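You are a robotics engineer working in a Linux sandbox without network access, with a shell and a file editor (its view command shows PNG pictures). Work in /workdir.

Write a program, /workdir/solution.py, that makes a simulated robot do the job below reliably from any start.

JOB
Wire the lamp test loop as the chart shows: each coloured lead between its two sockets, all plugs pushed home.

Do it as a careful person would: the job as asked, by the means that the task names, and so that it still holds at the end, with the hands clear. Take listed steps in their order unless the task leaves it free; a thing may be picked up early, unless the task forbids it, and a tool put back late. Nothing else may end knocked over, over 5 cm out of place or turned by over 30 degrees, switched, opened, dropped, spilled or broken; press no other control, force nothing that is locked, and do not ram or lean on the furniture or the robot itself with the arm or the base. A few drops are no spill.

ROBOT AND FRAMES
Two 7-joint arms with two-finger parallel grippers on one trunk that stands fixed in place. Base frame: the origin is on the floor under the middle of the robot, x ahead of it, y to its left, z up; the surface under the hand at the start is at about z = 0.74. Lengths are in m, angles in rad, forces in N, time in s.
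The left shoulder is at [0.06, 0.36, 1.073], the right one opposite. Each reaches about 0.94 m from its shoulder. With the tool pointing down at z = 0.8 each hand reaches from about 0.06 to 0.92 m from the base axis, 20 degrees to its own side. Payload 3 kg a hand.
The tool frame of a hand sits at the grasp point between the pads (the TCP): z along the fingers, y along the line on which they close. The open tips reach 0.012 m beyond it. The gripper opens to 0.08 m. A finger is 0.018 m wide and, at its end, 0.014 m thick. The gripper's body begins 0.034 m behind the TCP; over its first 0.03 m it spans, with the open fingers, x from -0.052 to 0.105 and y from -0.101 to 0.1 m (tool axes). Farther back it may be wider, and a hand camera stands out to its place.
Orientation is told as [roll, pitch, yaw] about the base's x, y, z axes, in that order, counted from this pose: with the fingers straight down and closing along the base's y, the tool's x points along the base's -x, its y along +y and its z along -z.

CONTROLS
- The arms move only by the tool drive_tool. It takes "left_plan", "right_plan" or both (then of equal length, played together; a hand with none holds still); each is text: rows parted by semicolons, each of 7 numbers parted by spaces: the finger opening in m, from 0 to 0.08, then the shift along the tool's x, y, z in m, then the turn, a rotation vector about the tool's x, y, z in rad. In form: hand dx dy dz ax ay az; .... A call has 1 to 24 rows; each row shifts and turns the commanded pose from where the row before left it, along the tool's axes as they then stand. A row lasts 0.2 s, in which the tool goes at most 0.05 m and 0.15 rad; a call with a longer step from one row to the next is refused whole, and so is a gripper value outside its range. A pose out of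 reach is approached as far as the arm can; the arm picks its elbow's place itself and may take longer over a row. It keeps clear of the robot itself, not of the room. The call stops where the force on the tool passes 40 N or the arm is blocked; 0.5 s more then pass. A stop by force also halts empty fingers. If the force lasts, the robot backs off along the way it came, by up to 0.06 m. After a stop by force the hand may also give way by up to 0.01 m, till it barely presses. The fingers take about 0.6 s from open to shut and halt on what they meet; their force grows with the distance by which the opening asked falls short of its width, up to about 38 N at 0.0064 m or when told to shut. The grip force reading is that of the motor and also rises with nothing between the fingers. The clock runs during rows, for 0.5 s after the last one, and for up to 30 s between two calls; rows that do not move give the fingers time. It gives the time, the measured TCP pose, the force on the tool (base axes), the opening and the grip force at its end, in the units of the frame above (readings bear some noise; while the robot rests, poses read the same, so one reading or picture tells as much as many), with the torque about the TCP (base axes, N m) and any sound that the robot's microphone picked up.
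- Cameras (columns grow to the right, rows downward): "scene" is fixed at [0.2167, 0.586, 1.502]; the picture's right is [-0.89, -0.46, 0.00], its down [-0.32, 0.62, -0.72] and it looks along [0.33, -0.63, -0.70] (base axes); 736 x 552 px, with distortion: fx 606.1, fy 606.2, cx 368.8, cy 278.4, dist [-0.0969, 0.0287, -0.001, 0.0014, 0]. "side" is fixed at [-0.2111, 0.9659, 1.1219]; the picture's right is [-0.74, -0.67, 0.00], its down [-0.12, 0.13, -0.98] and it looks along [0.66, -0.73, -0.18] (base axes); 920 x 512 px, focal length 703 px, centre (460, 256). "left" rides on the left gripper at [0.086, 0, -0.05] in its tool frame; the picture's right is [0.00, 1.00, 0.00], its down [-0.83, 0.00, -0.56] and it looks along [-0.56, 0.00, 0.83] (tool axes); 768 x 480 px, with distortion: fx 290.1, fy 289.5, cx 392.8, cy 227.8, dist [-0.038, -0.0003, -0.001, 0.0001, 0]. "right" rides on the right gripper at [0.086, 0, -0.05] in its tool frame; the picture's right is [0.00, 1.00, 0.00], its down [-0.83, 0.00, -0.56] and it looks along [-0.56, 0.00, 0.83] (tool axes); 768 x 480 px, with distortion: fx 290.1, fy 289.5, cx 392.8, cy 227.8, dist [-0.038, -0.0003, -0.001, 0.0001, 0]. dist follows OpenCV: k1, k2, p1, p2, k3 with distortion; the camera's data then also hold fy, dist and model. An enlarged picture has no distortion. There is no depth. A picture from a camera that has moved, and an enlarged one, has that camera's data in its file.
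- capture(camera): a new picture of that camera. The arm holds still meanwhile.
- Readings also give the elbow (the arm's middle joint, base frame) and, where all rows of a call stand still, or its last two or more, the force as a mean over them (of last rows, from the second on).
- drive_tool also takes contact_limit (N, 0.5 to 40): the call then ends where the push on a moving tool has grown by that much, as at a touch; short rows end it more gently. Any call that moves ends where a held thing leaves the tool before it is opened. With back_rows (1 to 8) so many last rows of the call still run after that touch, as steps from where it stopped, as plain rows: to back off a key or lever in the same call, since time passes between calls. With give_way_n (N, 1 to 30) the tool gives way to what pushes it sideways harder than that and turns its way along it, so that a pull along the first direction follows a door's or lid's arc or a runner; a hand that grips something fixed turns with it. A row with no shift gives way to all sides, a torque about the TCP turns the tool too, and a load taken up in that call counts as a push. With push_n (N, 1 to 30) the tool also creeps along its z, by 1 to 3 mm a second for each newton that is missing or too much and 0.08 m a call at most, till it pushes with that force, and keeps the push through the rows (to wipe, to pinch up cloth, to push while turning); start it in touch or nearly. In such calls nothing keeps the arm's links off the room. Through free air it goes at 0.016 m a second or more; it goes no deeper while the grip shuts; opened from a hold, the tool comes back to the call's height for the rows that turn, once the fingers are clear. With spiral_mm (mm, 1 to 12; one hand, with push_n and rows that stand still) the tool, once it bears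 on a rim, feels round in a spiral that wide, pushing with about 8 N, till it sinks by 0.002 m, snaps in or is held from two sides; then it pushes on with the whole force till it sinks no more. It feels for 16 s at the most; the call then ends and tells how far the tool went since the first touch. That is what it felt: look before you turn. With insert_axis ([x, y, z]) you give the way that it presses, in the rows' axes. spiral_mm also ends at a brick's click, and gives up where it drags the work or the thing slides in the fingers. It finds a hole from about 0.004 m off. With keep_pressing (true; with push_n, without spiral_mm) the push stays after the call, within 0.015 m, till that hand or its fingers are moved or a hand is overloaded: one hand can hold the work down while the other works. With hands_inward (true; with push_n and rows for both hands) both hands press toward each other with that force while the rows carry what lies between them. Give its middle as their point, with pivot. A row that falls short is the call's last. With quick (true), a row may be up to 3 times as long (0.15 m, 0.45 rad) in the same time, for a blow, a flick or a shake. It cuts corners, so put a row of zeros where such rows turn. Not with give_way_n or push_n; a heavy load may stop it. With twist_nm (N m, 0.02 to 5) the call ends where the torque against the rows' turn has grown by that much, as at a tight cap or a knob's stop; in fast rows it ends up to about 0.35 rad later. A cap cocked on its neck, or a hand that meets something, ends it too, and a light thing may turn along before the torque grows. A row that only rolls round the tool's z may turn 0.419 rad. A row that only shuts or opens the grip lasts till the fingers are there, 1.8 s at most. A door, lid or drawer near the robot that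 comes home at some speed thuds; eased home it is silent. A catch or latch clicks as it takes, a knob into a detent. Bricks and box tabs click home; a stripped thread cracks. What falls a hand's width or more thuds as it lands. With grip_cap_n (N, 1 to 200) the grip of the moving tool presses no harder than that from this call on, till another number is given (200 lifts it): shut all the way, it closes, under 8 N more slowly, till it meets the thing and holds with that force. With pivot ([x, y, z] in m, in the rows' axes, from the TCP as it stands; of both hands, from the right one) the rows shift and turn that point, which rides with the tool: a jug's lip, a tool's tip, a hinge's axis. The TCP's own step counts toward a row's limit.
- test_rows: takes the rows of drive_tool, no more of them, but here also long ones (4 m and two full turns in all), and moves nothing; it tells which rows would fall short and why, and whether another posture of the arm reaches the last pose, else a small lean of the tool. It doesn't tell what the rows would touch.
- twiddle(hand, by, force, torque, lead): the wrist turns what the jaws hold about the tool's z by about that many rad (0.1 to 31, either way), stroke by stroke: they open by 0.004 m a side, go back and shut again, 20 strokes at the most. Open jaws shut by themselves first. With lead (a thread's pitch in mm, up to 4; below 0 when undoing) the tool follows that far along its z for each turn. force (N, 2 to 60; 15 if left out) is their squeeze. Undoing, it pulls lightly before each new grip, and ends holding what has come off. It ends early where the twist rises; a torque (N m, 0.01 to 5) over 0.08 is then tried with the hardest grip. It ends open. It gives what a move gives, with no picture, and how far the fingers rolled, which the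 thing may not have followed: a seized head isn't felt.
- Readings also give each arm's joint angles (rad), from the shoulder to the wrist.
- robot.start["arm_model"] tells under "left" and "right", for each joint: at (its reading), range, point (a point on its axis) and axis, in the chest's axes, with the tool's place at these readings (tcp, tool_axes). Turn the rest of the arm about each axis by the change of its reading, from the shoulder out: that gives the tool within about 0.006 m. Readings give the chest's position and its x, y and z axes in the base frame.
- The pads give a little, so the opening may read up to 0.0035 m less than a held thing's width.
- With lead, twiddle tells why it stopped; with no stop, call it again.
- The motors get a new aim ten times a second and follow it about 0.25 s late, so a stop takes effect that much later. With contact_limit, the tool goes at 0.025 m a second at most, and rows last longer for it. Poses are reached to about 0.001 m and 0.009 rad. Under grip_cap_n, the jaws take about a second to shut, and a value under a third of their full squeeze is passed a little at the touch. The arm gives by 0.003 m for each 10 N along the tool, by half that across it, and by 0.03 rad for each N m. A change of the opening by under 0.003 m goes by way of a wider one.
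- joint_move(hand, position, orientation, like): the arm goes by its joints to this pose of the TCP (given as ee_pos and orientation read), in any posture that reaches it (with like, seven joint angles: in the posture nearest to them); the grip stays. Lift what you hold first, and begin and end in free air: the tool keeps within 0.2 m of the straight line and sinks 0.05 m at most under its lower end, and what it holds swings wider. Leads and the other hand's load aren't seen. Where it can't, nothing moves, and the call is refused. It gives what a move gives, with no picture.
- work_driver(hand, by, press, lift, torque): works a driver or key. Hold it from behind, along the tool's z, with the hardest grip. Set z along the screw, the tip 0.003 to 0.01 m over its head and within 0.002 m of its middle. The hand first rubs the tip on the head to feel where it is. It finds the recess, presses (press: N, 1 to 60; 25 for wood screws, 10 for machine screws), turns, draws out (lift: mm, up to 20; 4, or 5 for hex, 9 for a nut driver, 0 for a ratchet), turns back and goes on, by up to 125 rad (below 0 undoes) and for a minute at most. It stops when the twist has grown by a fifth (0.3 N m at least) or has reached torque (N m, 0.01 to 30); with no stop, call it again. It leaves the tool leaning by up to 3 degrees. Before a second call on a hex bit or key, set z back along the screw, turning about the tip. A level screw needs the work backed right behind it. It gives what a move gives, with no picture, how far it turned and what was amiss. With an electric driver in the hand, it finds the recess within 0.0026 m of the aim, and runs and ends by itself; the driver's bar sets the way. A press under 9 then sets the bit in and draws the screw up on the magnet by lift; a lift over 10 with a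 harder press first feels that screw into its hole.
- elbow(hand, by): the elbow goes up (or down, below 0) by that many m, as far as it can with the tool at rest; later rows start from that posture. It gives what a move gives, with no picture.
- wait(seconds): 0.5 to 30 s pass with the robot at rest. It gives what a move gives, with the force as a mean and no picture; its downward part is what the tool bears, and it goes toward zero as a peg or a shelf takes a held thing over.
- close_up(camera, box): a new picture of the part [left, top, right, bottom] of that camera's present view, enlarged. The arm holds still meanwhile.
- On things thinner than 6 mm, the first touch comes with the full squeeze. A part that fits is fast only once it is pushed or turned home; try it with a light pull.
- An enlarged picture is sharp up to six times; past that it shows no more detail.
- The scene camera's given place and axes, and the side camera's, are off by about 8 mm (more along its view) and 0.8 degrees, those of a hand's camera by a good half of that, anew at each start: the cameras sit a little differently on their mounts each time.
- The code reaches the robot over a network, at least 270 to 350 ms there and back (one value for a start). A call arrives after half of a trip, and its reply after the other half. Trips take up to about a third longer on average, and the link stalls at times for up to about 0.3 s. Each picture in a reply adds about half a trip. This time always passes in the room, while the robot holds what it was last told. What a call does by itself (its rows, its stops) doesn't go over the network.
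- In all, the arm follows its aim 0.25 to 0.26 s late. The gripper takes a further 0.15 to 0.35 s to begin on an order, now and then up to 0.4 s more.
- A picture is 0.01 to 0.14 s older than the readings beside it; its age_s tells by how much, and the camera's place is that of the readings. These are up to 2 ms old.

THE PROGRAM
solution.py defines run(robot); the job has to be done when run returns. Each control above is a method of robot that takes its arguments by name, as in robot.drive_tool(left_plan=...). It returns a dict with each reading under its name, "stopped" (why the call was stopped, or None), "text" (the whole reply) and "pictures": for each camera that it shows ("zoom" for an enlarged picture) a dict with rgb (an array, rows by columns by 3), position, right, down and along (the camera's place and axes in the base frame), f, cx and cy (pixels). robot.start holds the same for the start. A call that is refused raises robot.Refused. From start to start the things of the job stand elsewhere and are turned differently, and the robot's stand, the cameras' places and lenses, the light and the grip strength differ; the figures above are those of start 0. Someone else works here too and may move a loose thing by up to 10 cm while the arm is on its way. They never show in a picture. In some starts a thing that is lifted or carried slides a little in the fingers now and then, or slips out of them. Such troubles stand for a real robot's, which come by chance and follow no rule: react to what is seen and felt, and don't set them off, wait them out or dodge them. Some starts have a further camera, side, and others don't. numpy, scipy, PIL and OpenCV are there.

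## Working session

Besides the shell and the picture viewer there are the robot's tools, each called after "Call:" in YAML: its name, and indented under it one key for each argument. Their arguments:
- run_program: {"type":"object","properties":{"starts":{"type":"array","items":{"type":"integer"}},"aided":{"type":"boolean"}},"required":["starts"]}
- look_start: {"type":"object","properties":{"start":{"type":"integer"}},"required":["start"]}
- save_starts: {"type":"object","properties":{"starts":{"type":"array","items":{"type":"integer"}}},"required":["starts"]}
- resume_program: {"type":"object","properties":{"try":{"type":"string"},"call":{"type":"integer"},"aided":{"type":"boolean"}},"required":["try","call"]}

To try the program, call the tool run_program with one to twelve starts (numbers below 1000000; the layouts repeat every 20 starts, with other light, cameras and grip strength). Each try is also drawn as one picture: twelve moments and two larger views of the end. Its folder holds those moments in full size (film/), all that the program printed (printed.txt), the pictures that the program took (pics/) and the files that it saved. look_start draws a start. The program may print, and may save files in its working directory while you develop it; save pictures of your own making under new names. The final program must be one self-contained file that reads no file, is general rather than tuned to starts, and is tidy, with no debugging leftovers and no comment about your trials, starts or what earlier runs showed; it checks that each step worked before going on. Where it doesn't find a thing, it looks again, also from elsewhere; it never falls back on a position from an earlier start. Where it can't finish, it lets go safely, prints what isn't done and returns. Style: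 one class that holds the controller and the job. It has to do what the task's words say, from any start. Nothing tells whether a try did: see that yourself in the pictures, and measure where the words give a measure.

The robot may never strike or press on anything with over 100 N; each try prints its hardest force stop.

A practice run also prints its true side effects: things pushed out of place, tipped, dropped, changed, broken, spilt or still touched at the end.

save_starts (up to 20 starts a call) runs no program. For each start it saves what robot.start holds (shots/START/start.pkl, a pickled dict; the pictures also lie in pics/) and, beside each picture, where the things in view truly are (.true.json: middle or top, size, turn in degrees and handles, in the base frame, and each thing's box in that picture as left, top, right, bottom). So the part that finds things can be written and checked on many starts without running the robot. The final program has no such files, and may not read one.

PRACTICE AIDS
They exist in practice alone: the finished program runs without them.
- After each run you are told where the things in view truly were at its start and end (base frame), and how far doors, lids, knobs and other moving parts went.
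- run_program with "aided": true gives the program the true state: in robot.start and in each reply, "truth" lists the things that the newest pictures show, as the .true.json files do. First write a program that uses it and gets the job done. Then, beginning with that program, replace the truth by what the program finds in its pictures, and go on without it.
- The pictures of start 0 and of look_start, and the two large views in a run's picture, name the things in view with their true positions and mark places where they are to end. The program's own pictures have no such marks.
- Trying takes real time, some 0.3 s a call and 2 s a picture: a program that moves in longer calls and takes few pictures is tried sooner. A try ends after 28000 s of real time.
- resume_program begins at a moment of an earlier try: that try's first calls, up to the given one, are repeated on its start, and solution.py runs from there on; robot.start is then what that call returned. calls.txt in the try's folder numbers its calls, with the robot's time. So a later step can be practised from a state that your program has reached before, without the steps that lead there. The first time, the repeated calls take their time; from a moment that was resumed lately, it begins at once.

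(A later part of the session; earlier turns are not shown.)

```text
                                                                                                                                                                                                                                                                                                                                                                                                                                                                                                                                                                                                                                                                                                                                                                                                                                                                                                                                                                                                                                                                                                                                                                                                                                                                                                                                                                                                                                                                                                                                                                                                                                                                                                                                                                                                                                                                                                                                                                                                                                                                                                                                                                                                                                                                                                                                                                                                                           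                                                                                                                      
RESULT 12 steps 0 misses [0, 1, 2, 3, 4, 5, 6, 7]

start 66: the program ran to its end; ended at 826 s after 322 calls; force stops 0; side effects: none; picture: runs/025_start66/film.png
truly, at the start (base frame, m): red test lead middle [0.497, -0.269, 0.744]; red banana plug middle [0.501, -0.117, 0.746], turned -102.0 degrees; red banana plug middle [0.546, -0.117, 0.746], turned 10.0 degrees; yellow test lead middle [0.4, 0.261, 0.743]; yellow banana plug middle [0.401, 0.105, 0.746], turned 120.0 degrees; yellow banana plug middle [0.445, 0.111, 0.746], turned 99.0 degrees; blue test lead middle [0.492, 0.231, 0.743]; blue banana plug middle [0.482, 0.075, 0.746], turned 95.0 degrees; blue banana plug middle [0.526, 0.078, 0.746], turned 84.0 degrees; green test lead middle [0.47, -0.174, 0.743]; green banana plug middle [0.425, -0.026, 0.746], turned 60.0 degrees; green banana plug middle [0.467, -0.017, 0.746], turned 65.0 degrees; opal round bulb middle [0.58, 0.384, 0.783], turned 90.0 degrees; brown bulb holder middle [0.44, 0.395, 0.765], turned 90.0 degrees; amber round bulb middle [0.58, 0.456, 0.783], turned 90.0 degrees; bulb rack middle [0.58, 0.456, 0.753], turned -90.0 degrees
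truly, at the end (base frame, m): red test lead middle [0.441, 0.108, 0.757]; red banana plug middle [0.576, 0.044, 0.782], turned 51.0 degrees; red banana plug middle [0.576, 0.192, 0.782], turned 13.0 degrees; yellow test lead middle [0.462, -0.066, 0.76]; yellow banana plug middle [0.576, -0.252, 0.782], turned 104.0 degrees; yellow banana plug middle [0.576, 0.132, 0.782], turned -118.0 degrees; blue test lead middle [0.461, -0.189, 0.763]; blue banana plug middle [0.576, -0.104, 0.782], turned 149.0 degrees; blue banana plug middle [0.576, -0.312, 0.782], turned -117.0 degrees; green test lead middle [0.432, -0.099, 0.755]; green banana plug middle [0.576, -0.016, 0.782], turned 42.0 degrees; green banana plug middle [0.576, -0.164, 0.782], turned 49.0 degrees; brown bulb holder middle [0.44, 0.395, 0.765], turned 90.0 degrees; black bulb holder middle [0.44, 0.465, 0.765], turned 90.0 degrees; opal round bulb middle [0.58, 0.384, 0.783], turned 90.0 degrees; amber round bulb middle [0.58, 0.456, 0.783], turned 90.0 degrees
                                                                                                                                                                                                                                                                                                                                                                                                                                                                                                                                                                                                                                                                                                                                                                                                                                                                                                                                                                                                                                                                                                                                                                                                                                                                                                                                                                                                          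                                                                                                                                                                                                                                                                                                                                                                                                                                                                                                                                                                                                                                                                                                                                                                                                                                                                                                                                                                                                                                                                                                                                       
RESULT 15 steps 0 misses [0, 1, 2, 3, 4, 5, 6, 7]

start 67: the program ran to its end; ended at 652 s after 247 calls; force stops 0; side effects: none; picture: runs/025_start67/film.png
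truly, at the start (base frame, m): red test lead middle [0.56, -0.255, 0.743]; red banana plug middle [0.582, -0.101, 0.746], turned 77.0 degrees; red banana plug middle [0.624, -0.114, 0.746], turned 56.0 degrees; yellow test lead middle [0.501, 0.274, 0.743]; yellow banana plug middle [0.461, 0.123, 0.746], turned 160.0 degrees; yellow banana plug middle [0.506, 0.118, 0.746], turned 173.0 degrees; blue test lead middle [0.557, 0.245, 0.743]; blue banana plug middle [0.589, 0.098, 0.746], turned 46.0 degrees; blue banana plug middle [0.623, 0.098, 0.746], turned 93.0 degrees; green test lead middle [0.5, -0.158, 0.743]; green banana plug middle [0.495, -0.002, 0.746], turned 86.0 degrees; green banana plug middle [0.539, -0.007, 0.746], turned 60.0 degrees; opal round bulb middle [0.68, 0.434, 0.783], turned 90.0 degrees; brown bulb holder middle [0.54, 0.445, 0.765], turned 90.0 degrees; amber round bulb middle [0.68, 0.506, 0.783], turned 90.0 degrees
truly, at the end (base frame, m): red test lead middle [0.56, 0.138, 0.766]; red banana plug middle [0.676, 0.094, 0.782], turned -93.0 degrees; red banana plug middle [0.676, 0.242, 0.782], turned 86.0 degrees; yellow test lead middle [0.575, -0.017, 0.758]; yellow banana plug middle [0.676, 0.182, 0.782], turned -104.0 degrees; yellow banana plug middle [0.676, -0.202, 0.782], turned -90.0 degrees; blue test lead middle [0.567, -0.142, 0.759]; blue banana plug middle [0.676, -0.054, 0.782], turned 95.0 degrees; blue banana plug middle [0.676, -0.262, 0.782], turned -126.0 degrees; green test lead middle [0.538, -0.044, 0.754]; green banana plug middle [0.676, -0.114, 0.782], turned -36.0 degrees; green banana plug middle [0.676, 0.034, 0.782], turned -28.0 degrees; brown bulb holder middle [0.54, 0.445, 0.765], turned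 90.0 degrees; black bulb holder middle [0.54, 0.515, 0.765], turned 90.0 degrees; cream bulb holder middle [0.54, 0.585, 0.765], turned 90.0 degrees; opal round bulb middle [0.68, 0.434, 0.783], turned 90.0 degrees
                                                                                                                                                                                                                                                                                                                                                                                                                                                                                                                                                                                                                                                                                                                                                                                                                                                                                                                                                                                                                                                                                                                                                                                                                                                                                                                                                                                                                                                                                                                                                                                                                                                                                                                                                                                                                                                                                                                                                                                                                                                                                                                                                                                                                                                                        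                                                                                                                                                                                                                                                                         
RESULT 10 steps 0 misses [0, 1, 2, 3, 4, 5, 6, 7]

start 68: the program ran to its end; ended at 794 s after 292 calls; force stops 0; side effects: none; picture: runs/025_start68/film.png
truly, at the start (base frame, m): red test lead middle [0.629, -0.213, 0.744]; red banana plug middle [0.587, -0.073, 0.746], turned 99.0 degrees; red banana plug middle [0.63, -0.054, 0.746], turned 121.0 degrees; yellow test lead middle [0.497, 0.322, 0.743]; yellow banana plug middle [0.503, 0.166, 0.746], turned 121.0 degrees; yellow banana plug middle [0.546, 0.173, 0.746], turned 100.0 degrees; blue test lead middle [0.643, 0.259, 0.743]; blue banana plug middle [0.619, 0.112, 0.746], turned 82.0 degrees; blue banana plug middle [0.661, 0.101, 0.746], turned 83.0 degrees; green test lead middle [0.593, -0.109, 0.743]; green banana plug middle [0.5, 0.017, 0.746], turned 121.0 degrees; green banana plug middle [0.539, 0.037, 0.746], turned 92.0 degrees; brown bulb holder middle [0.54, 0.445, 0.765], turned 90.0 degrees; opal round bulb middle [0.68, 0.434, 0.783], turned 90.0 degrees
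truly, at the end (base frame, m): red test lead middle [0.53, 0.185, 0.756]; red banana plug middle [0.676, 0.242, 0.782], turned 77.0 degrees; red banana plug middle [0.676, 0.094, 0.782], turned -87.0 degrees; yellow test lead middle [0.59, -0.01, 0.764]; yellow banana plug middle [0.676, 0.182, 0.782], turned -100.0 degrees; yellow banana plug middle [0.676, -0.202, 0.782], turned 101.0 degrees; blue test lead middle [0.59, -0.187, 0.76]; blue banana plug middle [0.676, -0.262, 0.782], turned 127.0 degrees; blue banana plug middle [0.676, -0.054, 0.782], turned 90.0 degrees; green test lead middle [0.553, -0.067, 0.754]; green banana plug middle [0.676, -0.114, 0.782], turned 69.0 degrees; green banana plug middle [0.676, 0.034, 0.782], turned -83.0 degrees; brown bulb holder middle [0.54, 0.445, 0.765], turned 90.0 degrees; black bulb holder middle [0.54, 0.515, 0.765], turned 90.0 degrees; cream bulb holder middle [0.54, 0.585, 0.765], turned 90.0 degrees; opal round bulb middle [0.68, 0.434, 0.783], turned 90.0 degrees
                                                                                                                                                                                                                                                                                                                                                                                                                                                                                                                                                                                                                                                                                                                                                                                                                                                                                                                                                                                                                                                                                                                                                                                                                                                                                                                                                                                                              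                                                                                                                                                                                                                                                                                                                                                                                                                                                                                                                                                                                                                                                                                                                                                                                                                                                                                                                                                                                                                                                                                                                                   
RESULT 13 steps 0 misses [0, 1, 2, 3, 4, 5, 6, 7]

start 70: the program ran to its end; ended at 852 s after 310 calls; force stops 0; side effects: none; picture: runs/025_start70/film.png
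truly, at the start (base frame, m): red test lead middle [0.713, -0.272, 0.743]; red banana plug middle [0.713, -0.116, 0.746], turned 85.0 degrees; red banana plug middle [0.756, -0.122, 0.746], turned 64.0 degrees; yellow test lead middle [0.556, 0.225, 0.742]; yellow banana plug middle [0.564, 0.069, 0.746], turned 155.0 degrees; yellow banana plug middle [0.607, 0.078, 0.746], turned 123.0 degrees; blue test lead middle [0.731, 0.255, 0.743]; blue banana plug middle [0.721, 0.106, 0.746], turned 89.0 degrees; blue banana plug middle [0.765, 0.1, 0.746], turned 89.0 degrees; green test lead middle [0.607, -0.199, 0.743]; green banana plug middle [0.61, -0.043, 0.746], turned 83.0 degrees; green banana plug middle [0.654, -0.05, 0.746], turned 57.0 degrees; brown bulb holder middle [0.64, 0.395, 0.765], turned 90.0 degrees; opal round bulb middle [0.78, 0.384, 0.783], turned 90.0 degrees; black bulb holder middle [0.64, 0.465, 0.765], turned 90.0 degrees; amber round bulb middle [0.78, 0.456, 0.783], turned 90.0 degrees
truly, at the end (base frame, m): red test lead middle [0.64, 0.118, 0.762]; red banana plug middle [0.776, 0.192, 0.782], turned -91.0 degrees; red banana plug middle [0.776, 0.044, 0.782], turned 99.0 degrees; yellow test lead middle [0.665, -0.062, 0.761]; yellow banana plug middle [0.776, -0.252, 0.782], turned -124.0 degrees; yellow banana plug middle [0.776, 0.132, 0.782], turned 148.0 degrees; blue test lead middle [0.669, -0.192, 0.77]; blue banana plug middle [0.776, -0.312, 0.782], turned -83.0 degrees; blue banana plug middle [0.776, -0.104, 0.782], turned -92.0 degrees; green test lead middle [0.638, -0.095, 0.755]; green banana plug middle [0.776, -0.164, 0.782], turned 57.0 degrees; green banana plug middle [0.776, -0.016, 0.782], turned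 61.0 degrees; brown bulb holder middle [0.64, 0.395, 0.765], turned 90.0 degrees; black bulb holder middle [0.64, 0.465, 0.765], turned 90.0 degrees; cream bulb holder middle [0.64, 0.535, 0.765], turned 90.0 degrees
                                                                                                                                                                                                                                                                                                                                                                                                                                                                                                                                                                                                                                                                                                                                                                                                                                                                                                                                                                                                                                                                                                                                                                                                                                                                                                                                                                                                                                                                                                                                                                                                                                                                                                                                                                                                                                                                                                                                                                                                                                                                                                                                                                                                                                                                      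                                                                                                                                                                                                                                                                           
RESULT 14 steps 0 misses [0, 1, 2, 3, 4, 5, 6, 7]

start 74: the program ran to its end; ended at 1011 s after 390 calls; force stops 0; side effects: none; picture: runs/025_start74/film.png
truly, at the start (base frame, m): red test lead middle [0.597, -0.31, 0.743]; red banana plug middle [0.607, -0.155, 0.746], turned 82.0 degrees; red banana plug middle [0.65, -0.164, 0.746], turned 60.0 degrees; yellow test lead middle [0.542, 0.158, 0.744]; yellow banana plug middle [0.487, 0.006, 0.746], turned 144.0 degrees; yellow banana plug middle [0.517, 0.012, 0.746], turned 146.0 degrees; blue test lead middle [0.596, 0.159, 0.743]; blue banana plug middle [0.576, 0.007, 0.746], turned 61.0 degrees; blue banana plug middle [0.617, 0.004, 0.746], turned 85.0 degrees; green test lead middle [0.467, -0.244, 0.742]; green banana plug middle [0.504, -0.092, 0.746], turned 23.0 degrees; green banana plug middle [0.545, -0.109, 0.746], turned 17.0 degrees; opal round bulb middle [0.68, 0.384, 0.783], turned 90.0 degrees; brown bulb holder middle [0.54, 0.395, 0.765], turned 90.0 degrees; amber round bulb middle [0.68, 0.456, 0.783], turned 90.0 degrees; black bulb holder middle [0.54, 0.465, 0.765], turned 90.0 degrees
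truly, at the end (base frame, m): red test lead middle [0.528, 0.123, 0.755]; red banana plug middle [0.676, 0.192, 0.782], turned -22.0 degrees; red banana plug middle [0.676, 0.044, 0.782], turned -29.0 degrees; yellow test lead middle [0.587, -0.06, 0.766]; yellow banana plug middle [0.676, 0.132, 0.782], turned 153.0 degrees; yellow banana plug middle [0.676, -0.252, 0.782], turned 155.0 degrees; blue test lead middle [0.532, -0.208, 0.768]; blue banana plug middle [0.676, -0.104, 0.782], turned -90.0 degrees; blue banana plug middle [0.676, -0.312, 0.782], turned -90.0 degrees; green test lead middle [0.528, -0.088, 0.754]; green banana plug middle [0.676, -0.016, 0.782], turned 15.0 degrees; green banana plug middle [0.676, -0.164, 0.782], turned -12.0 degrees; brown bulb holder middle [0.54, 0.395, 0.765], turned 90.0 degrees; black bulb holder middle [0.54, 0.465, 0.765], turned 90.0 degrees; cream bulb holder middle [0.54, 0.535, 0.765], turned 90.0 degrees; opal round bulb middle [0.68, 0.384, 0.783], turned 90.0 degrees
                                                                                                                                                                                                                                                                                                                                                                                                                                                                                                                                                                                                                                                                                                                                                                                                                                                                                                                                                                                                                                                                                                                                                                                                                                                                                                                                                                                                        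                                                                                                                                                                                                                                                                                                                                                                                                                                                                                                                                                                                                                                                                                                                                                                                                                                                                                                                                                                                                                                                                                                                                         
RESULT 15 steps 1 misses [0, 1, 2, 3, 4, 5, 6, 7]

start 75: the program ran to its end; ended at 879 s after 351 calls; force stops 0; side effects: none; picture: runs/025_start75/film.png
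truly, at the start (base frame, m): red test lead middle [0.574, -0.226, 0.743]; red banana plug middle [0.614, -0.078, 0.746], turned -31.0 degrees; red banana plug middle [0.657, -0.091, 0.746], turned 69.0 degrees; yellow test lead middle [0.538, 0.231, 0.743]; yellow banana plug middle [0.489, 0.075, 0.746], turned 124.0 degrees; yellow banana plug middle [0.517, 0.088, 0.746], turned 72.0 degrees; blue test lead middle [0.579, 0.16, 0.743]; blue banana plug middle [0.573, 0.009, 0.746], turned 24.0 degrees; blue banana plug middle [0.617, 0.005, 0.746], turned 77.0 degrees; green test lead middle [0.525, -0.181, 0.743]; green banana plug middle [0.495, -0.027, 0.746], turned 137.0 degrees; green banana plug middle [0.539, -0.028, 0.746], turned 159.0 degrees; opal round bulb middle [0.68, 0.434, 0.783], turned 90.0 degrees; brown bulb holder middle [0.54, 0.445, 0.765], turned 90.0 degrees; amber round bulb middle [0.68, 0.506, 0.783], turned 90.0 degrees; black bulb holder middle [0.54, 0.515, 0.765], turned 90.0 degrees
truly, at the end (base frame, m): red test lead middle [0.527, 0.164, 0.758]; red banana plug middle [0.676, 0.242, 0.782], turned -90.0 degrees; red banana plug middle [0.676, 0.094, 0.782], turned 144.0 degrees; yellow test lead middle [0.573, -0.016, 0.766]; yellow banana plug middle [0.676, 0.182, 0.782], turned 101.0 degrees; yellow banana plug middle [0.676, -0.202, 0.782], turned -100.0 degrees; blue test lead middle [0.539, -0.144, 0.768]; blue banana plug middle [0.676, -0.262, 0.782], turned 107.0 degrees; blue banana plug middle [0.676, -0.054, 0.782], turned 90.0 degrees; green test lead middle [0.539, -0.041, 0.77]; green banana plug middle [0.676, -0.114, 0.782], turned -8.0 degrees; green banana plug middle [0.676, 0.034, 0.782], turned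 66.0 degrees; brown bulb holder middle [0.54, 0.445, 0.765], turned 90.0 degrees; black bulb holder middle [0.54, 0.515, 0.765], turned 90.0 degrees; cream bulb holder middle [0.54, 0.585, 0.765], turned 90.0 degrees; opal round bulb middle [0.68, 0.434, 0.783], turned 90.0 degrees
                                                                                                                                                                                                                                                                                                                                                                                                                                                                                                                                                                                                                                                                                                                                                                                                                                                                                                                                                                                                                                                                                                                                                                                                                                                                                                                                                                                                                                                                                                                                                                                                                                                                                                                                                                                                                                                                                                                                                                                                                                                                                                                                                                                                    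                                                                                                                                                                                                                                                                                                                                             
RESULT 17 steps 0 misses [0, 1, 2, 3, 4, 5, 6, 7]

start 76: the program ran to its end; ended at 972 s after 346 calls; force stops 0; side effects: none; picture: runs/025_start76/film.png
truly, at the start (base frame, m): red test lead middle [0.649, -0.308, 0.743]; red banana plug middle [0.624, -0.154, 0.746], turned 94.0 degrees; red banana plug middle [0.668, -0.153, 0.746], turned 73.0 degrees; yellow test lead middle [0.53, 0.15, 0.744]; yellow banana plug middle [0.478, 0.012, 0.746], turned 167.0 degrees; yellow banana plug middle [0.519, -0.013, 0.746], turned 156.0 degrees; blue test lead middle [0.591, 0.13, 0.743]; blue banana plug middle [0.616, -0.024, 0.746], turned 79.0 degrees; blue banana plug middle [0.66, -0.01, 0.746], turned 98.0 degrees; green test lead middle [0.449, -0.257, 0.742]; green banana plug middle [0.486, -0.105, 0.746], turned -16.0 degrees; green banana plug middle [0.527, -0.122, 0.746], turned -13.0 degrees; opal round bulb middle [0.68, 0.384, 0.783], turned 90.0 degrees; brown bulb holder middle [0.54, 0.395, 0.765], turned 90.0 degrees; amber round bulb middle [0.68, 0.456, 0.783], turned 90.0 degrees; bulb rack middle [0.68, 0.456, 0.753], turned -90.0 degrees
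truly, at the end (base frame, m): red test lead middle [0.54, 0.108, 0.758]; red banana plug middle [0.676, 0.044, 0.782], turned -53.0 degrees; red banana plug middle [0.676, 0.192, 0.782], turned 95.0 degrees; yellow test lead middle [0.582, -0.061, 0.757]; yellow banana plug middle [0.676, 0.132, 0.782], turned 101.0 degrees; yellow banana plug middle [0.676, -0.252, 0.782], turned -110.0 degrees; blue test lead middle [0.617, -0.219, 0.778]; blue banana plug middle [0.676, -0.104, 0.782], turned 90.0 degrees; blue banana plug middle [0.676, -0.312, 0.782], turned 90.0 degrees; green test lead middle [0.527, -0.092, 0.758]; green banana plug middle [0.676, -0.016, 0.782], turned -64.0 degrees; green banana plug middle [0.676, -0.164, 0.782], turned -57.0 degrees; brown bulb holder middle [0.54, 0.395, 0.765], turned 90.0 degrees; black bulb holder middle [0.54, 0.465, 0.765], turned 90.0 degrees; cream bulb holder middle [0.54, 0.535, 0.765], turned 90.0 degrees; opal round bulb middle [0.68, 0.384, 0.783], turned 90.0 degrees
                                                                                                                                                                                                                                                                                                                                                                                                                                                                                                                                                                                                                                                                                                                                                                                                                                                                                                                                                                                                                                                                                                                                                                                                                                                                                                                                                                                                         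                                                                                                                                                                                                                                                                                                                                                                                                                                                                                                                                                                                                                                                                                                                                                                                                                                                                                                                                                                                                                                                                                                                                        
RESULT 17 steps 2 misses [0, 1, 2, 3, 4, 5, 6, 7]

start 97: the program ran to its end; ended at 774 s after 298 calls; force stops 1, the hardest at 40 N; side effects: none; picture: runs/025_start97/film.png
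truly, at the start (base frame, m): red test lead middle [0.558, -0.303, 0.743]; red banana plug middle [0.549, -0.147, 0.746], turned 89.0 degrees; red banana plug middle [0.592, -0.151, 0.746], turned 67.0 degrees; yellow test lead middle [0.453, 0.156, 0.743]; yellow banana plug middle [0.408, 0.006, 0.746], turned 103.0 degrees; yellow banana plug middle [0.452, -0.001, 0.746], turned 82.0 degrees; blue test lead middle [0.574, 0.094, 0.743]; blue banana plug middle [0.514, -0.043, 0.746], turned 70.0 degrees; blue banana plug middle [0.553, -0.063, 0.746], turned 69.0 degrees; green test lead middle [0.467, -0.373, 0.743]; green banana plug middle [0.453, -0.217, 0.746], turned 90.0 degrees; green banana plug middle [0.497, -0.22, 0.746], turned 63.0 degrees; opal round bulb middle [0.63, 0.384, 0.783], turned 90.0 degrees; brown bulb holder middle [0.49, 0.395, 0.765], turned 90.0 degrees; amber round bulb middle [0.63, 0.456, 0.783], turned 90.0 degrees; black bulb holder middle [0.49, 0.465, 0.765], turned 90.0 degrees
truly, at the end (base frame, m): red test lead middle [0.5, 0.119, 0.758]; red banana plug middle [0.626, 0.192, 0.782], turned -56.0 degrees; red banana plug middle [0.626, 0.044, 0.782], turned 90.0 degrees; yellow test lead middle [0.541, -0.062, 0.754]; yellow banana plug middle [0.626, 0.132, 0.782], turned -164.0 degrees; yellow banana plug middle [0.626, -0.252, 0.782], turned -106.0 degrees; blue test lead middle [0.59, -0.213, 0.775]; blue banana plug middle [0.626, -0.312, 0.782], turned 123.0 degrees; blue banana plug middle [0.626, -0.104, 0.782], turned 89.0 degrees; green test lead middle [0.481, -0.081, 0.764]; green banana plug middle [0.626, -0.016, 0.782], turned 65.0 degrees; green banana plug middle [0.626, -0.164, 0.782], turned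 89.0 degrees; brown bulb holder middle [0.49, 0.395, 0.765], turned 90.0 degrees; black bulb holder middle [0.49, 0.465, 0.765], turned 90.0 degrees; cream bulb holder middle [0.49, 0.535, 0.765], turned 90.0 degrees; opal round bulb middle [0.63, 0.384, 0.783], turned 90.0 degrees
                                                                                                                                                                                                                                                                                                                                                                                                                                                                                                                                                                                                                                                                                                                                                                                                                                                                                                                                                                                                                                                                                                                                                                                                                                                                                                                                                                                                                                                                                                                                                                                                                                                                                                                                                                                                                                                                                                                                                                                                                                                                                                                                                                                                    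                                                                                                                                                                                                                                                                                                                                             
RESULT 12 steps 0 misses [0, 1, 2, 3, 4, 5, 6, 7]
```

```bash
cd /workdir && ls && wc -l src/*.py && cat final.sh build.sh tail_final.py tail_dev.py && awk 'length>100' src/*.py
```

```text
afstat.py
base.py
build.sh
core.py
devtail.py
ed.py
final.sh
hook.py
hookpics.py
last.sh
lg.sh
lib.py
mkresume.py
mont.py
off.py
pics
runs
shots
show.py
snapstat.py
solution.py
src
start0
steps.py
t1.py
t2.py
t3.py
t4.py
t5.py
t6.py
t7.py
t8.py
t9.py
tail_collect.py
tail_dev.py
tail_final.py
tail_x.py
tmp
vis.py
why.py
  341 src/a_geometry.py
  176 src/c_leads.py
  191 src/d_control.py
  567 src/e_job.py
 1275 total
cd /workdir; cat src/[a-y]_*.py tail_final.py > solution.py
cd /workdir; cat src/[a-y]_*.py > core.py; cat core.py devtail.py $1 > solution.py


def run(robot):
    Wiring(robot).run()
def run(robot): Dev(Spy(robot)).run()
```

```bash
cd /workdir && cat src/e_job.py
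```

```text
    # ------------------------------------------------------------ leads on the table

    def sockets_of(self, colour):
        return [k for k, name in enumerate(self.chart) if name == colour]

    def open_sockets(self, colour):
        return [k for k in self.sockets_of(colour) if k not in self.plugged]

    def loose_plugs(self, colour):
        return [plug for plug in self.table.plugs if plug.colour == colour]

    def twins(self, plug):
        return [other for other in self.loose_plugs(plug.colour) if other is not plug]

    def survey(self, aside, height):
        """Look down with both hands: check the seated plugs, find loose ones and their cables."""
        views = self.side_by_side(self.face - 0.085, self.middle + aside, height, 0.0, -21 * DEG)
        low = np.array([self.face - 0.30, self.sockets[-1, 1] - 0.2])
        high = np.array([self.face, self.sockets[0, 1] + 0.18])
        flats = [table_map(view, low, high) for view in views.values()]
        self.plugged = {k for k in self.snapped for flat in flats
                        if shows_seated(flat, self.sockets[k], self.chart[k])}
        arches = [table_map(view, low, high, arched=True) for view in views.values()]
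        on_left = np.arange(low[1], high[1], CELL) > self.middle + aside
        self.table = table = SimpleNamespace(origin=low, masks={}, plugs=[], edge=front_edge(flats))
        for colour in COLOURS:
            count = len(self.open_sockets(colour))
            masks = [flat.masks[colour] for flat in (flats if count else arches)]
            table.masks[colour] = np.where(on_left, *masks)
            for plug in find_plugs(flats, colour, count):
                tail = plug.place - (PLUG_LENGTH - GRIP_STATION) * heading(plug.yaw)
                plug.cable = trace_cable(table.masks[colour], low, tail, plug.yaw + np.pi)
                table.plugs.append(plug)
        for plug in table.plugs:
            plug.others = self.other_things(plug)
            plug.free = CELL * cv2.distanceTransform(np.uint8(plug.others < 0.4), cv2.DIST_L2, 3)

    def other_things(self, plug):
        """A map of the other leads and of the far end of this plug's own lead."""
        table = self.table
        others = np.max([mask for c, mask in table.masks.items() if c != plug.colour], 0)
        for other in table.plugs:
            if other is not plug:
                draw_plug(others, table.origin, other)
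                draw_line(others, table.origin, other.cable[:30], 0.003)
        for k in self.plugged:
            length = 0.15 if self.chart[k] == plug.colour else 0.07
            draw_line(others, table.origin, self.sockets[k, :2] - [[0, 0], [length, 0]], 0.003)
        return others

    # ------------------------------------------------------------ planning

    def clearance(self, p, opening):
        """How far a hand at this pose stays from the boxes, the seated plugs and the sides."""
        fingers = [(x, y * (opening / 2 + thick), z)
                   for x in (-0.01, 0.01) for y in (-1, -0.5, 0.5, 1)
                   for thick, z in ((0.014, 0.012), (0.026, -0.025))]
        points = p[:3] + np.vstack([HAND_OUTLINE, fingers]) @ tool_axes(p).T
        right, left = self.sockets[[-1, 0], 1]
        blocks = [[(self.face, right - 0.03, 0), (2, left + 0.03, TABLE + BOX_HEIGHT + 0.03)],
                  [(0, -2, 0), (2, right - 0.22, 2)],
                  [(0, left + 0.175, 0), (2, 2, 2)]]
        blocks += [[(x - length, y - radius, 0), (2, y + radius, z + radius)]
                   for x, y, z in self.sockets[sorted(self.plugged)]
                   for length, radius in ((0.03, COLLAR_RADIUS), (0.038, CABLE_RADIUS))]
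        low, high = np.array(blocks).transpose(1, 0, 2)[:, :, None]
        return np.maximum(low - points, points - high).max(-1).min()

    def reaches(self, hand, p):
        """Whether a hand can work at a pose, and over it, while the other is parked."""
        return (SIDE[hand] * p[1] > -0.16 - max(0.0, p[0] - 0.53)
                and all(posture(self.arms[hand], q) is not None
                        for q in (p, at_height(p, CARRY_HEIGHT))))

    def seat_pose(self, socket, lean=LEAN):
        """The pose in which a hand holds a plug that is home in this socket."""
        offset = [PIN - GRIP_STATION, 0, touch_height(lean) - BARREL_RADIUS]
        return pose(self.sockets[socket] + offset, 0.0, lean)

    @cache
    def hands_for(self, socket):
        seat = self.seat_pose(socket)
        return [hand for hand in SIDE
                if all(self.reaches(hand, shifted(seat, back * EX)) for back in (0.005, -0.05))]

    def wear(self, place):
        """The cost that earlier tries at this place add to another one."""
        return sum(cost for tried, cost in self.tries if np.linalg.norm(place - tried) < 0.015)

    def clutter(self, plug, p, opening):
        """The area, in square millimetres, of what lies in the fingers' way."""
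        along, across = np.meshgrid(np.arange(-0.009, 0.014, CELL),
                                    np.arange(-opening / 2 - 0.015, opening / 2 + 0.015, CELL))
        places = (p[:2] + along[..., None] * heading(p[3])
                  + across[..., None] * heading(p[3] + np.pi / 2))
        own = map_values(self.table.masks[plug.colour], self.table.origin, places)
        own[np.abs(across) < opening / 2 + 0.001] = 0
        return np.maximum(own, map_values(plug.others, self.table.origin, places)).sum()

    def grips(self, plug, along, most_skew, flips=(0.0, np.pi)):
        """The best way for each hand to take a plug, or its cable that far behind it.

        Where something lies beside a plug, the fingers may come down ahead of it or behind it
        and slide in from there.
        """
        place, yaw, radius, entries = plug.place, plug.yaw, BARREL_RADIUS, (0.0, 0.03, -0.03, 0.05)
        if along:
            i = round((along - PLUG_LENGTH + GRIP_STATION) / CABLE_STEP)
            if i + 2 >= len(plug.cable):
                return []
            place, radius, entries = plug.cable[i], CABLE_RADIUS, (0.0,)
            yaw = angle_of(plug.cable[i - 2] - plug.cable[i + 2])
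        if place[0] < self.table.edge + 0.003:
            return []
        found, wear = [], self.wear(place)
        for flip, skew, lean, play, entry in product(
                flips, np.arange(-most_skew, most_skew + 1, 8) * DEG, (LEAN, 20 * DEG),
                (0.006, 0.003), entries):
            if entry and (abs(skew) > 10 * DEG or lean > LEAN):
                continue
            p = pose((*place, TABLE + touch_height(lean)), yaw + flip + skew, lean)
            slide = np.r_[entry * heading(yaw), 0.0]
            opening = 2 * (radius / np.cos(skew) + 0.012 * abs(np.tan(skew)) + play)
            if min(self.clearance(q, opening) for q in (p, shifted(p, slide))) > 0.005:
                clutter = self.clutter(plug, shifted(p, slide), opening)
                cost = ((0.4 if along else 1.0) * skew ** 2 + 0.5 * lean - 15 * play + 0.05 * flip
                        + 3 * ramp(clutter, 4, 20) + clutter / 100 + wear
                        + 1.8 * bool(entry) + 8 * abs(entry))
                found.append(SimpleNamespace(plug=plug, along=along, pose=p, opening=opening,
                                             skew=skew, slide=slide, cost=cost))
        grips = []
        for hand, side in SIDE.items():
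            easiest = angle_of(place - self.arms[hand].points[0, :2]) - side * np.pi / 4
            for grip in sorted(found, key=lambda grip: grip.cost)[:32]:
                p = pose(grip.pose[:3], easiest + wrapped(grip.pose[3] - easiest), grip.pose[4])
                if self.reaches(hand, p):
                    cost = grip.cost + max(0.0, -side * place[1])
                    grips.append(SimpleNamespace(**dict(vars(grip), hand=hand, pose=p, cost=cost)))
                    break
        return grips

    def choice_cost(self, plug, socket):
        """What it costs the other loose plugs if this one goes into this socket next.

        Its cable may sweep over them or come to lie on them, and its twin may be twisted round.
        """
        cost, lane = 0.0, self.sockets[socket, 1]
        for other in self.table.plugs:
            x, y = other.place
            covered = 1 - ramp(abs(y - lane), 0.05, 0.11)
            if other.colour != plug.colour:
                swept = (y - lane) * (y - plug.place[1]) < 0 and self.face - x > 0.11
                cost += 0.2 * covered + 0.5 * swept
            elif other is not plug:
                is_left = (plug.place - other.place) @ heading(plug.yaw + np.pi / 2) > 0
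                cost += covered + 0.3 * (is_left != (socket == self.sockets_of(plug.colour)[0]))
        return cost

    def turn_cost(self, plug):
        """The cost of taking this plug before a twin that lies nearer to the table's edge."""
        return sum((3.4 - 3 * ramp(twin.place[0] - self.table.edge, 0.04, 0.10))
                   * ramp(plug.place[0] - twin.place[0], -0.01, 0.03) for twin in self.twins(plug))

    def resting_cost(self, plug, places, yaws, doubt):
        """How badly a plug would lie at each of these places for being plugged in from there."""
        table = self.table
        outline = (HAND_OUTLINE @ tool_axes(pose(EZ, 0.0, LEAN)).T)[:, :2]
        room = (heading(-yaws) @ outline.T).max(1)
        aside = 0.018 * heading(yaws + np.pi / 2)
        free = map_values(plug.free, table.origin, [places - aside, places + aside]).min(0)
        hands = {hand for k in self.open_sockets(plug.colour) for hand in self.hands_for(k)}
        stretch = np.min([
            np.maximum(np.linalg.norm(places - self.arms[hand].points[0, :2], axis=1) - 0.75,
                       -0.13 - SIDE[hand] * places[:, 1]) for hand in hands or SIDE], 0)
        shortfalls = (places[:, 0] + room + 0.01 + doubt - self.face, 0.018 + doubt - free,
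                      table.edge + 0.05 + 2 * doubt - places[:, 0],
                      np.abs(places[:, 1] - self.middle) - 0.32)
        return np.maximum(shortfalls, 0).sum(0) / 0.02 + 0.7 * ramp(stretch, 0.0, 0.03)

    def cheapest_goal(self, grip, places, yaws, costs, allowed=lambda goal: True):
        """The cheapest of these poses that the gripping hand can take, and its cost."""
        lean = grip.pose[4]
        for i in np.argsort(costs)[:100]:
            p = pose((*places[i], TABLE + touch_height(lean) + 0.004), yaws[i], lean)
            if self.clearance(p, 0.03) > 0.008 and allowed(p) and self.reaches(grip.hand, p):
                return p, costs[i]
        return None, np.inf

    def resting_pose(self, grip):
        """A free place to lay a held plug, turned as its cable likes to lie, and the cost."""
        plug = grip.plug
        places = np.array(list(product(self.face - np.arange(0.08, 0.16, 0.015),
                                       self.middle + np.arange(-0.32, 0.32, 0.01))))
        seated = self.sockets[sorted(self.plugged.intersection(self.sockets_of(plug.colour)))]
        far_end = [*seated, *(twin.place for twin in self.twins(plug)), plug.place][0]
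        aside = places[:, 1] - far_end[1]
        costs = (self.resting_cost(plug, places, 2.2 * aside, 0.015)
                 + 15 * np.maximum(0, np.abs(np.abs(aside) - 0.22) - 0.1))
        return self.cheapest_goal(grip, places, 2.2 * aside, costs)

    def carrying_plans(self, plug):
        """The ways to take a plug to one of its sockets, or toward the hand that reaches it."""
        for grip in self.grips(plug, 0.0, 40, flips=[0.0]):
            cost = (grip.cost + 2.5 * ramp(abs(grip.skew) / DEG, 24, 40)
                    + 0.3 * max(0.0, abs(grip.pose[3]) - np.pi))
            sockets = [k for k in self.open_sockets(plug.colour) if grip.hand in self.hands_for(k)]
            for k in sockets:
                harm = self.choice_cost(plug, k) + max(0.0, -SIDE[grip.hand] * self.sockets[k, 1])
                yield SimpleNamespace(act=self.plug_in, grip=grip, socket=k, cost=cost + 0.4 * harm)
            if not sockets:
                goal, rest = self.resting_pose(grip)
                yield SimpleNamespace(act=self.hand_over, grip=grip, goal=goal,
                                      cost=1.3 + cost + rest)

    def sliding_plan(self, grip):
        """The best short slide over the table that lets this grip's plug be taken."""
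        plug, start, table = grip.plug, grip.pose[:2], self.table
        ways, bearings = np.array(list(product(np.arange(0.03, 0.101, 0.01),
                                               np.arange(0, 360, 15) * DEG))).T
        goals = start + ways[:, None] * heading(bearings)
        places, yaws, turns = after_shift(plug, start, goals, grip.along)
        free = map_values(plug.free, table.origin, np.linspace(start, goals, 10)[3:]).min(0)
        costs = (self.resting_cost(plug, places, yaws, 0.005 + 0.1 * grip.along) + 4 * ways
                 + 0.8 * (1 - ramp(free, 0.004, 0.018))
                 + 30 * np.maximum(0, table.edge + 0.04 - goals[:, 0]))
        goal, cost = self.cheapest_goal(
            grip, goals, grip.pose[3] - grip.skew + turns, costs,
            lambda goal: all(self.clearance(p, 0.012) > 0.001 for p in slide_path(grip.pose, goal)))
        cost += 1.2 + 4 * grip.along + grip.cost + 0.3 * max(0, self.slides[plug.colour] - 1)
        return SimpleNamespace(act=self.slide, grip=grip, goal=goal, cost=cost)

    def hanging_plan(self, grip):
        """The best way to lift a loose lead clear by this grip and lay it out along the table."""
        plug = grip.plug
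        ahead = angle_of(plug.place - grip.pose[:2])
        span = max(grip.along, LEAD_LENGTH + 0.03 - grip.along)
        xs, ys, yaws = np.array(list(product(self.face - np.array([0.14, 0.16]),
                                             self.middle + np.arange(-0.3, 0.3, 0.02),
                                             np.array([-3, -1, 1, 3]) * np.pi / 2))).T
        goals = np.c_[xs, ys]
        costs = (self.resting_cost(plug, goals + grip.along * heading(yaws), yaws, 0.015) / 3
                 + 30 * np.maximum(0, np.abs(ys + span * np.sin(yaws) - self.middle) - HANG_ROOM))

        def top(goal):
            return at_height(shifted(goal, [*span * heading(goal[3] - grip.pose[3] + ahead), 0]),
                             span + 0.07)

        goal, cost = self.cheapest_goal(grip, goals, grip.pose[3] + yaws - ahead, costs,
                                        lambda goal: self.reaches(grip.hand, top(goal)))
        return SimpleNamespace(act=self.hang_and_lay, grip=grip, goal=goal,
                               top=None if goal is None else top(goal),
                               cost=2.4 + 3 * abs(grip.along - 0.2) + grip.cost + cost)

    def seated_grip(self, hand, socket):
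        return SimpleNamespace(hand=hand, plug=None, along=0.0, pose=self.seat_pose(socket),
                               opening=0.025, slide=np.zeros(3))

    def drawing_plans(self, socket):
        """The ways to draw a plug from this socket and lay its lead out afresh."""
< truncated lines 261-265 >
...iddle) < HANG_ROOM and self.reaches(hand, top):
                landing = np.array([self.face - 0.125, seat[1] + 0.85 * side * aside])
                around = landing + np.mgrid[-0.04:0.04:CELL, -0.05:0.05:CELL].T
                cost = (2.2 + 0.5 * (socket in self.plugged) + 2 * abs(aside - 0.215)
                        + 2 * map_values(others, table.origin, around).mean()
                        + 2 * (self.wear(seat[:2]) + self.wear(landing)))
                yield SimpleNamespace(act=self.lay_afresh, grip=self.seated_grip(hand, socket),
                                      socket=socket, top=top, landing=landing, cost=cost)

    def lead_plan(self, colour):
        """The best way to bring one lead a step further."""
        plugs = self.loose_plugs(colour)
        plans = [plan for plug in plugs for plan in self.carrying_plans(plug)]
        if len(plugs) < 2:
            plans += [plan for socket in self.snapped.intersection(self.sockets_of(colour))
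                      for plan in self.drawing_plans(socket)]

        def total(plan):
            return plan.cost + (self.turn_cost(plan.grip.plug) if plan.grip.plug else 0.0)

        for along, plug in product((0.0, *np.arange(0.035, 0.28, 0.015)), plugs):
            if any(total(plan) < 1.35 + 4 * along for plan in plans):
                break
            for grip in self.grips(plug, along, 64 if along else 48):
                plans.append(self.sliding_plan(grip))
                if along > 0.12 and len(self.open_sockets(colour)) == 2:
                    plans.append(self.hanging_plan(grip))
        return min((plan for plan in plans if np.isfinite(plan.cost)), key=total, default=None)

    def delay(self, colour):
        """How well a lead can wait.

        First come those begun, then those that could be pushed off the table, and then the
        ones closest to the boxes, which more cables would make hardest to get at.
        """
        gaps = [self.face - plug.place[0] for plug in self.loose_plugs(colour)]
        if len(gaps) < 2:
            return 0.0
        return 1.5 + (2.5 + 25 * min(gaps)) * (1 - ramp(max(gaps), 0.12, 0.16))

    def best_plan(self):
        plans = {colour: self.lead_plan(colour) for colour in COLOURS if self.open_sockets(colour)}
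        costs = {colour: plan.cost + self.delay(colour) for colour, plan in plans.items() if plan}
        return plans[min(costs, key=costs.get)] if costs else None

    # ------------------------------------------------------------ handling

    def travel(self, hand, goal, *onward):
        """Go gently to a pose if the arm can then also go on from there; else by the joints."""
        if can_follow(self.arms[hand], self.joints(hand), [self.measured(hand), goal, *onward]):
            return self.move({hand: [goal]}, step=0.03, contact_limit=PULL_LIMIT)
        return self.swing(hand, goal)

    def aim_again(self, grip):
        """The grip's pose, put right by a close look from above; None if the lead has moved."""
        hand, plug, place = grip.hand, grip.plug, grip.pose[:2]
        flat = table_map(self.look_at(hand, [*place, TABLE], 2.5), place - 0.07, place + 0.07)
        if not grip.along:
            seen = fit_plug(flat, plug.colour, place, self.twins(plug))
            if seen.score < 0.55 or abs(wrapped(seen.yaw - plug.yaw)) > 15 * DEG:
                return None
            shift = seen.place - place
        else:
            across = heading(grip.pose[3] - grip.skew + np.pi / 2)
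            shifts = np.outer(np.arange(-0.012, 0.0121, CELL / 2), across)
            ridge = cv2.GaussianBlur(flat.masks[plug.colour], None, 2)
            values = map_values(ridge, flat.origin, place + shifts)
            if values.max() < 0.3:
                return None
            shift = shifts[np.argmax(values - 20 * np.linalg.norm(shifts, axis=1))]
        goal = shifted(grip.pose, [*shift, 0])
        return goal if self.clearance(goal, grip.opening) > 0.002 else None

    def holds(self, grip):
        least, most = (0.0005, 0.006) if grip.along else (0.0095, 0.0135)
        return least < self.state[f"{grip.hand}_width"] < most

    def take(self, grip):
        """Shut a hand on a plug or cable, and note how much too high it came to rest."""
        hand = grip.hand
        if not (self.park(OTHER[hand]) and self.swing(hand, at_height(grip.pose, CARRY_HEIGHT))):
            return False
        goal = self.aim_again(grip) if grip.plug else grip.pose
        if goal is None:
            return False
        self.opening[hand] = grip.opening
        entry = shifted(goal, grip.slide)
        care = {"contact_limit": 8} if self.clearance(entry, WIDE) < 0.012 else {}
        if not self.move({hand: [at_height(entry, CARRY_HEIGHT), shifted(entry, 0.016 * EZ)]},
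                         step=0.015, settle=1, **care):
            return False
        way_in = {hand: [shifted(p, 0.003 * EZ) for p in (entry, goal)]}
        if grip.slide.any() and not self.move(way_in, step=0.003, settle=1, contact_limit=5):
            return False
        self.nudge(hand, goal[:3] + 0.0005 * EZ - self.measured(hand)[:3], step=0.0025, ease=True,
                   contact_limit=4)
        self.set_fingers(hand, 0.0)
        grip.rise = self.measured(hand)[2] - goal[2]
        return self.holds(grip)

    def carry(self, grip, goal):
        """Lift what a hand holds, take it over a pose and lower it there."""
        hand = grip.hand
        lifted = at_height(self.measured(hand), CARRY_HEIGHT)
        return (self.move({hand: [lifted]}, step=0.02, contact_limit=PULL_LIMIT)
                and self.travel(hand, at_height(goal, CARRY_HEIGHT), goal) and self.holds(grip)
                and self.move({hand: [goal]}, step=0.015, settle=2) and self.holds(grip))

    def hand_over(self, plan):
        return self.carry(plan.grip, shifted(plan.goal, 0.004 * EZ))

    def slide(self, plan):
        hand = plan.grip.hand
        self.slides[plan.grip.plug.colour] += 1
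        path = slide_path(self.measured(hand), plan.goal)
        return self.move({hand: path}, settle=1, contact_limit=4)

    def hang_and_lay(self, plan):
        """Lift the held cable till both plugs hang free, then lower it while drawing it along."""
        hand, low = plan.grip.hand, shifted(plan.goal, 0.03 * EZ)
        high = at_height(self.measured(hand), plan.top[2] - TABLE)
        high[:2] = plan.top[0], self.middle + np.clip(high[1] - self.middle, -HANG_ROOM, HANG_ROOM)
        return (self.move({hand: [high]}, contact_limit=5)
                and self.travel(hand, plan.top, low)
                and self.move({hand: [plan.top]}, settle=8)
                and self.move({hand: [low]}, step=0.015, settle=1))

    def push_home(self, hand, seat):
        """Push the held plug until it bears firmly; True if it snapped in on the way."""
        way = seat[0] + 0.012 - self.measured(hand)[0]
        self.nudge(hand, way * EX, step=0.001, contact_limit=20)
        return self.heard("snap")

    def insert(self, hand, seat):
        """Push the held plug into the socket ahead; True once it is heard to snap home."""
        def entered():
            return self.heard("snap") or self.measured(hand)[0] > seat[0] - 0.010

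        self.nudge(hand, (PIN + 0.014) * EX, step=0.002, contact_limit=6)
        if not entered():
            axis = (EX @ self.measured_axes(hand)).tolist()
            self.play({hand: np.zeros((4, 6))}, push_n=18, spiral_mm=5, insert_axis=axis)
        if not entered():
            return False
        snapped = self.heard("snap")
        if self.push_home(hand, seat) or snapped:
            return True
        # The pin is partly in but jams: let the hole straighten the plug, and grip it anew.
        self.set_fingers(hand, 0.018)
        self.move({hand: [pose((self.measured(hand)[0] - 0.002, *seat[1:3]), *seat[3:])]}, settle=2)
        self.set_fingers(hand, 0.0)
        return self.push_home(hand, seat)

    def plug_in(self, plan):
        """Carry the held plug to its socket and push it home."""
        hand = plan.grip.hand
        seat = shifted(self.seat_pose(plan.socket, plan.grip.pose[4]), plan.grip.rise * EZ)
        before = shifted(seat, -(PIN + 0.012) * EX)
        if not self.carry(plan.grip, shifted(before, -0.02 * EX)):
            return False
        self.nudge(hand, before[:3] - self.measured(hand)[:3], step=0.01, settle=2)
        self.nudge(hand, (seat[:3] - self.measured(hand)[:3]) * [0, 1, 1])
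        if self.insert(hand, seat):
            self.snapped.add(plan.socket)
            self.slides[self.chart[plan.socket]] = 0
            return True
        self.nudge(hand, -0.04 * EX)
        if not self.holds(plan.grip):
            # The plug may have stayed half in; if it is seen there, it gets pressed home later.
            self.snapped.add(plan.socket)
        return False

    def lay_afresh(self, plan):
        """Draw the held plug, lift its lead till a loose end hangs free, lay it down and plug in.

        An end that isn't on the table is lifted from beyond the edge, lest it catch there.
        """
        hand, colour, loosened = plan.grip.hand, self.chart[plan.socket], self.loosened
        self.nudge(hand, -0.04 * EX, step=0.003)
        if not self.holds(plan.grip):
            return False
        self.loosened = loosened
        self.tries.append((plan.landing, 0.3))
        self.snapped.discard(plan.socket)
        self.plugged.discard(plan.socket)
        if len(self.open_sockets(colour)) == 2:
            low = at_height(self.measured(hand), CARRY_HEIGHT)
            path = [low, plan.top]
            if not any(plug.place[0] > self.table.edge for plug in self.loose_plugs(colour)):
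                path.insert(1, shifted(plan.top, [self.table.edge - plan.top[0], 0, 0.05]))
            self.move({hand: path}, settle=5, contact_limit=5)
            self.move({hand: [low]}, step=0.015)
        return self.holds(plan.grip) and self.plug_in(plan)

    def put_down(self, hand, grip=None):
        """Lay what a hand may still hold in the air on the table, away from boxes and edge."""
        here = self.measured(hand)
        rest = touch_height(here[4]) + 0.008
        empty = self.opening[hand] or self.state[f"{hand}_width"] < 0.0005
        if empty or here[2] < TABLE + rest + 0.015:
            return
        goal = self.resting_pose(grip)[0] if grip and grip.plug and not grip.along else None
        if goal is None or not self.carry(grip, at_height(goal, rest)):
            over = self.measured(hand)
            over[0] = np.clip(over[0], self.table.edge + 0.08, self.face - 0.125)
            self.move({hand: [over, at_height(over, rest)]}, contact_limit=8)

    def let_go(self, hand):
        """Open the fingers a little and lift the hand clear."""
        if not self.opening[hand]:
            self.set_fingers(hand, min(WIDE, self.state[f"{hand}_width"] + 0.014))
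        here = self.measured(hand)
        if here[2] < TABLE + CARRY_HEIGHT - 0.01:
            clear = shifted(here, [-0.008 * (here[0] > self.face - 0.03), 0, 0.03])
            self.move({hand: [clear, at_height(clear, CARRY_HEIGHT + 0.02)]}, step=0.02)

    def hooked_side(self, hand):
        """The sign of the tool's y at a finger across which a lead hangs, or 0."""
        half = self.state[f"{hand}_width"] / 2
        fingers = np.array([[(0.009, side * (half + y), z) for y, z in FINGER_FACE]
                            for side in (-1, 1)])
        tints = tint(read_pixels(self.look(hand).picture["rgb"], self.pixels_of(hand, fingers)))
        counts = (np.linalg.norm(tints - np.median(tints, (0, 1)), axis=-1) > 0.25).sum(1)
        return (-1, 1)[counts.argmax()] if counts.max() > 3 else 0

    def shed(self, hand):
        """Lower a lead that stayed on a finger to the table, and draw the finger from under it."""
        for _ in range(3):
            side = self.hooked_side(hand)
            if not side:
                break
            y = self.middle + 0.12 * SIDE[hand] - 0.08 * side
            low = pose((self.face - 0.13, y, TABLE + 0.04), 0.0, LEAN)
            self.opening[hand] = WIDE
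            if self.travel(hand, at_height(low, CARRY_HEIGHT), low):
                self.move({hand: [low, shifted(low, 0.16 * side * EY)]}, contact_limit=4)
            self.let_go(hand)

    # ------------------------------------------------------------ the job

    def next_plan(self):
        """Look the table over, again from elsewhere if a plug isn't seen, and choose a step."""
        seated = self.plugged
        for aside, height in ((0.0, 0.235), (0.08, 0.27), (-0.06, 0.25)):
            self.survey(aside, height)
            plan = self.best_plan()
            all_seen = len(self.plugged) + len(self.table.plugs) == SOCKET_COUNT
            if seated <= self.plugged and (all_seen or (plan and plan.grip.plug)):
                break
        return plan

    def carry_out(self, plan):
        grip, hand = plan.grip, plan.grip.hand
        taken = self.take(grip)
        worked = taken and plan.act(plan)
        self.tries.append((grip.pose[:2], 0.3 if worked else 0.7))
        if not worked:
            self.loosened |= taken
            self.put_down(hand, grip)
        self.let_go(hand)
        if taken:
            self.shed(hand)

    def press_again(self):
        """Push every seated plug home once more."""
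        for socket in sorted(self.plugged):
            hand = max(self.hands_for(socket), key=lambda h: SIDE[h] * self.sockets[socket, 1])
            grip = self.seated_grip(hand, socket)
            if self.take(grip):
                self.push_home(hand, grip.pose)
            self.let_go(hand)
        self.loosened = False

    def wire(self):
        """Do the job; returns what is left undone, or None."""
        if not self.find_sockets():
            return "the sockets were not found, so no lead is plugged in"
        if not self.read_chart():
            return "the chart could not be read, so no lead is plugged in"
        plan = self.next_plan()
        for _ in range(STEP_LIMIT):
            if plan:
                self.carry_out(plan)
            elif self.loosened:
                self.press_again()
            else:
                break
            plan = self.next_plan()
        missing = [f"the {colour} lead is not in socket {k + 1} from the left"
                   for k, colour in enumerate(self.chart) if k not in self.plugged]
        return "; ".join(missing) or None

    def run(self):
        try:
            undone = self.wire()
        except self.robot.Refused as refusal:
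            count = SOCKET_COUNT - len(self.snapped)
            undone = f"{count} plugs are not in, as a call was refused: {refusal}"
        for hand in SIDE:
            self.put_down(hand)
            self.let_go(hand)
            self.park(hand)
        print(f"Not done: {undone}." if undone else "The loop is wired as the chart shows.")
```

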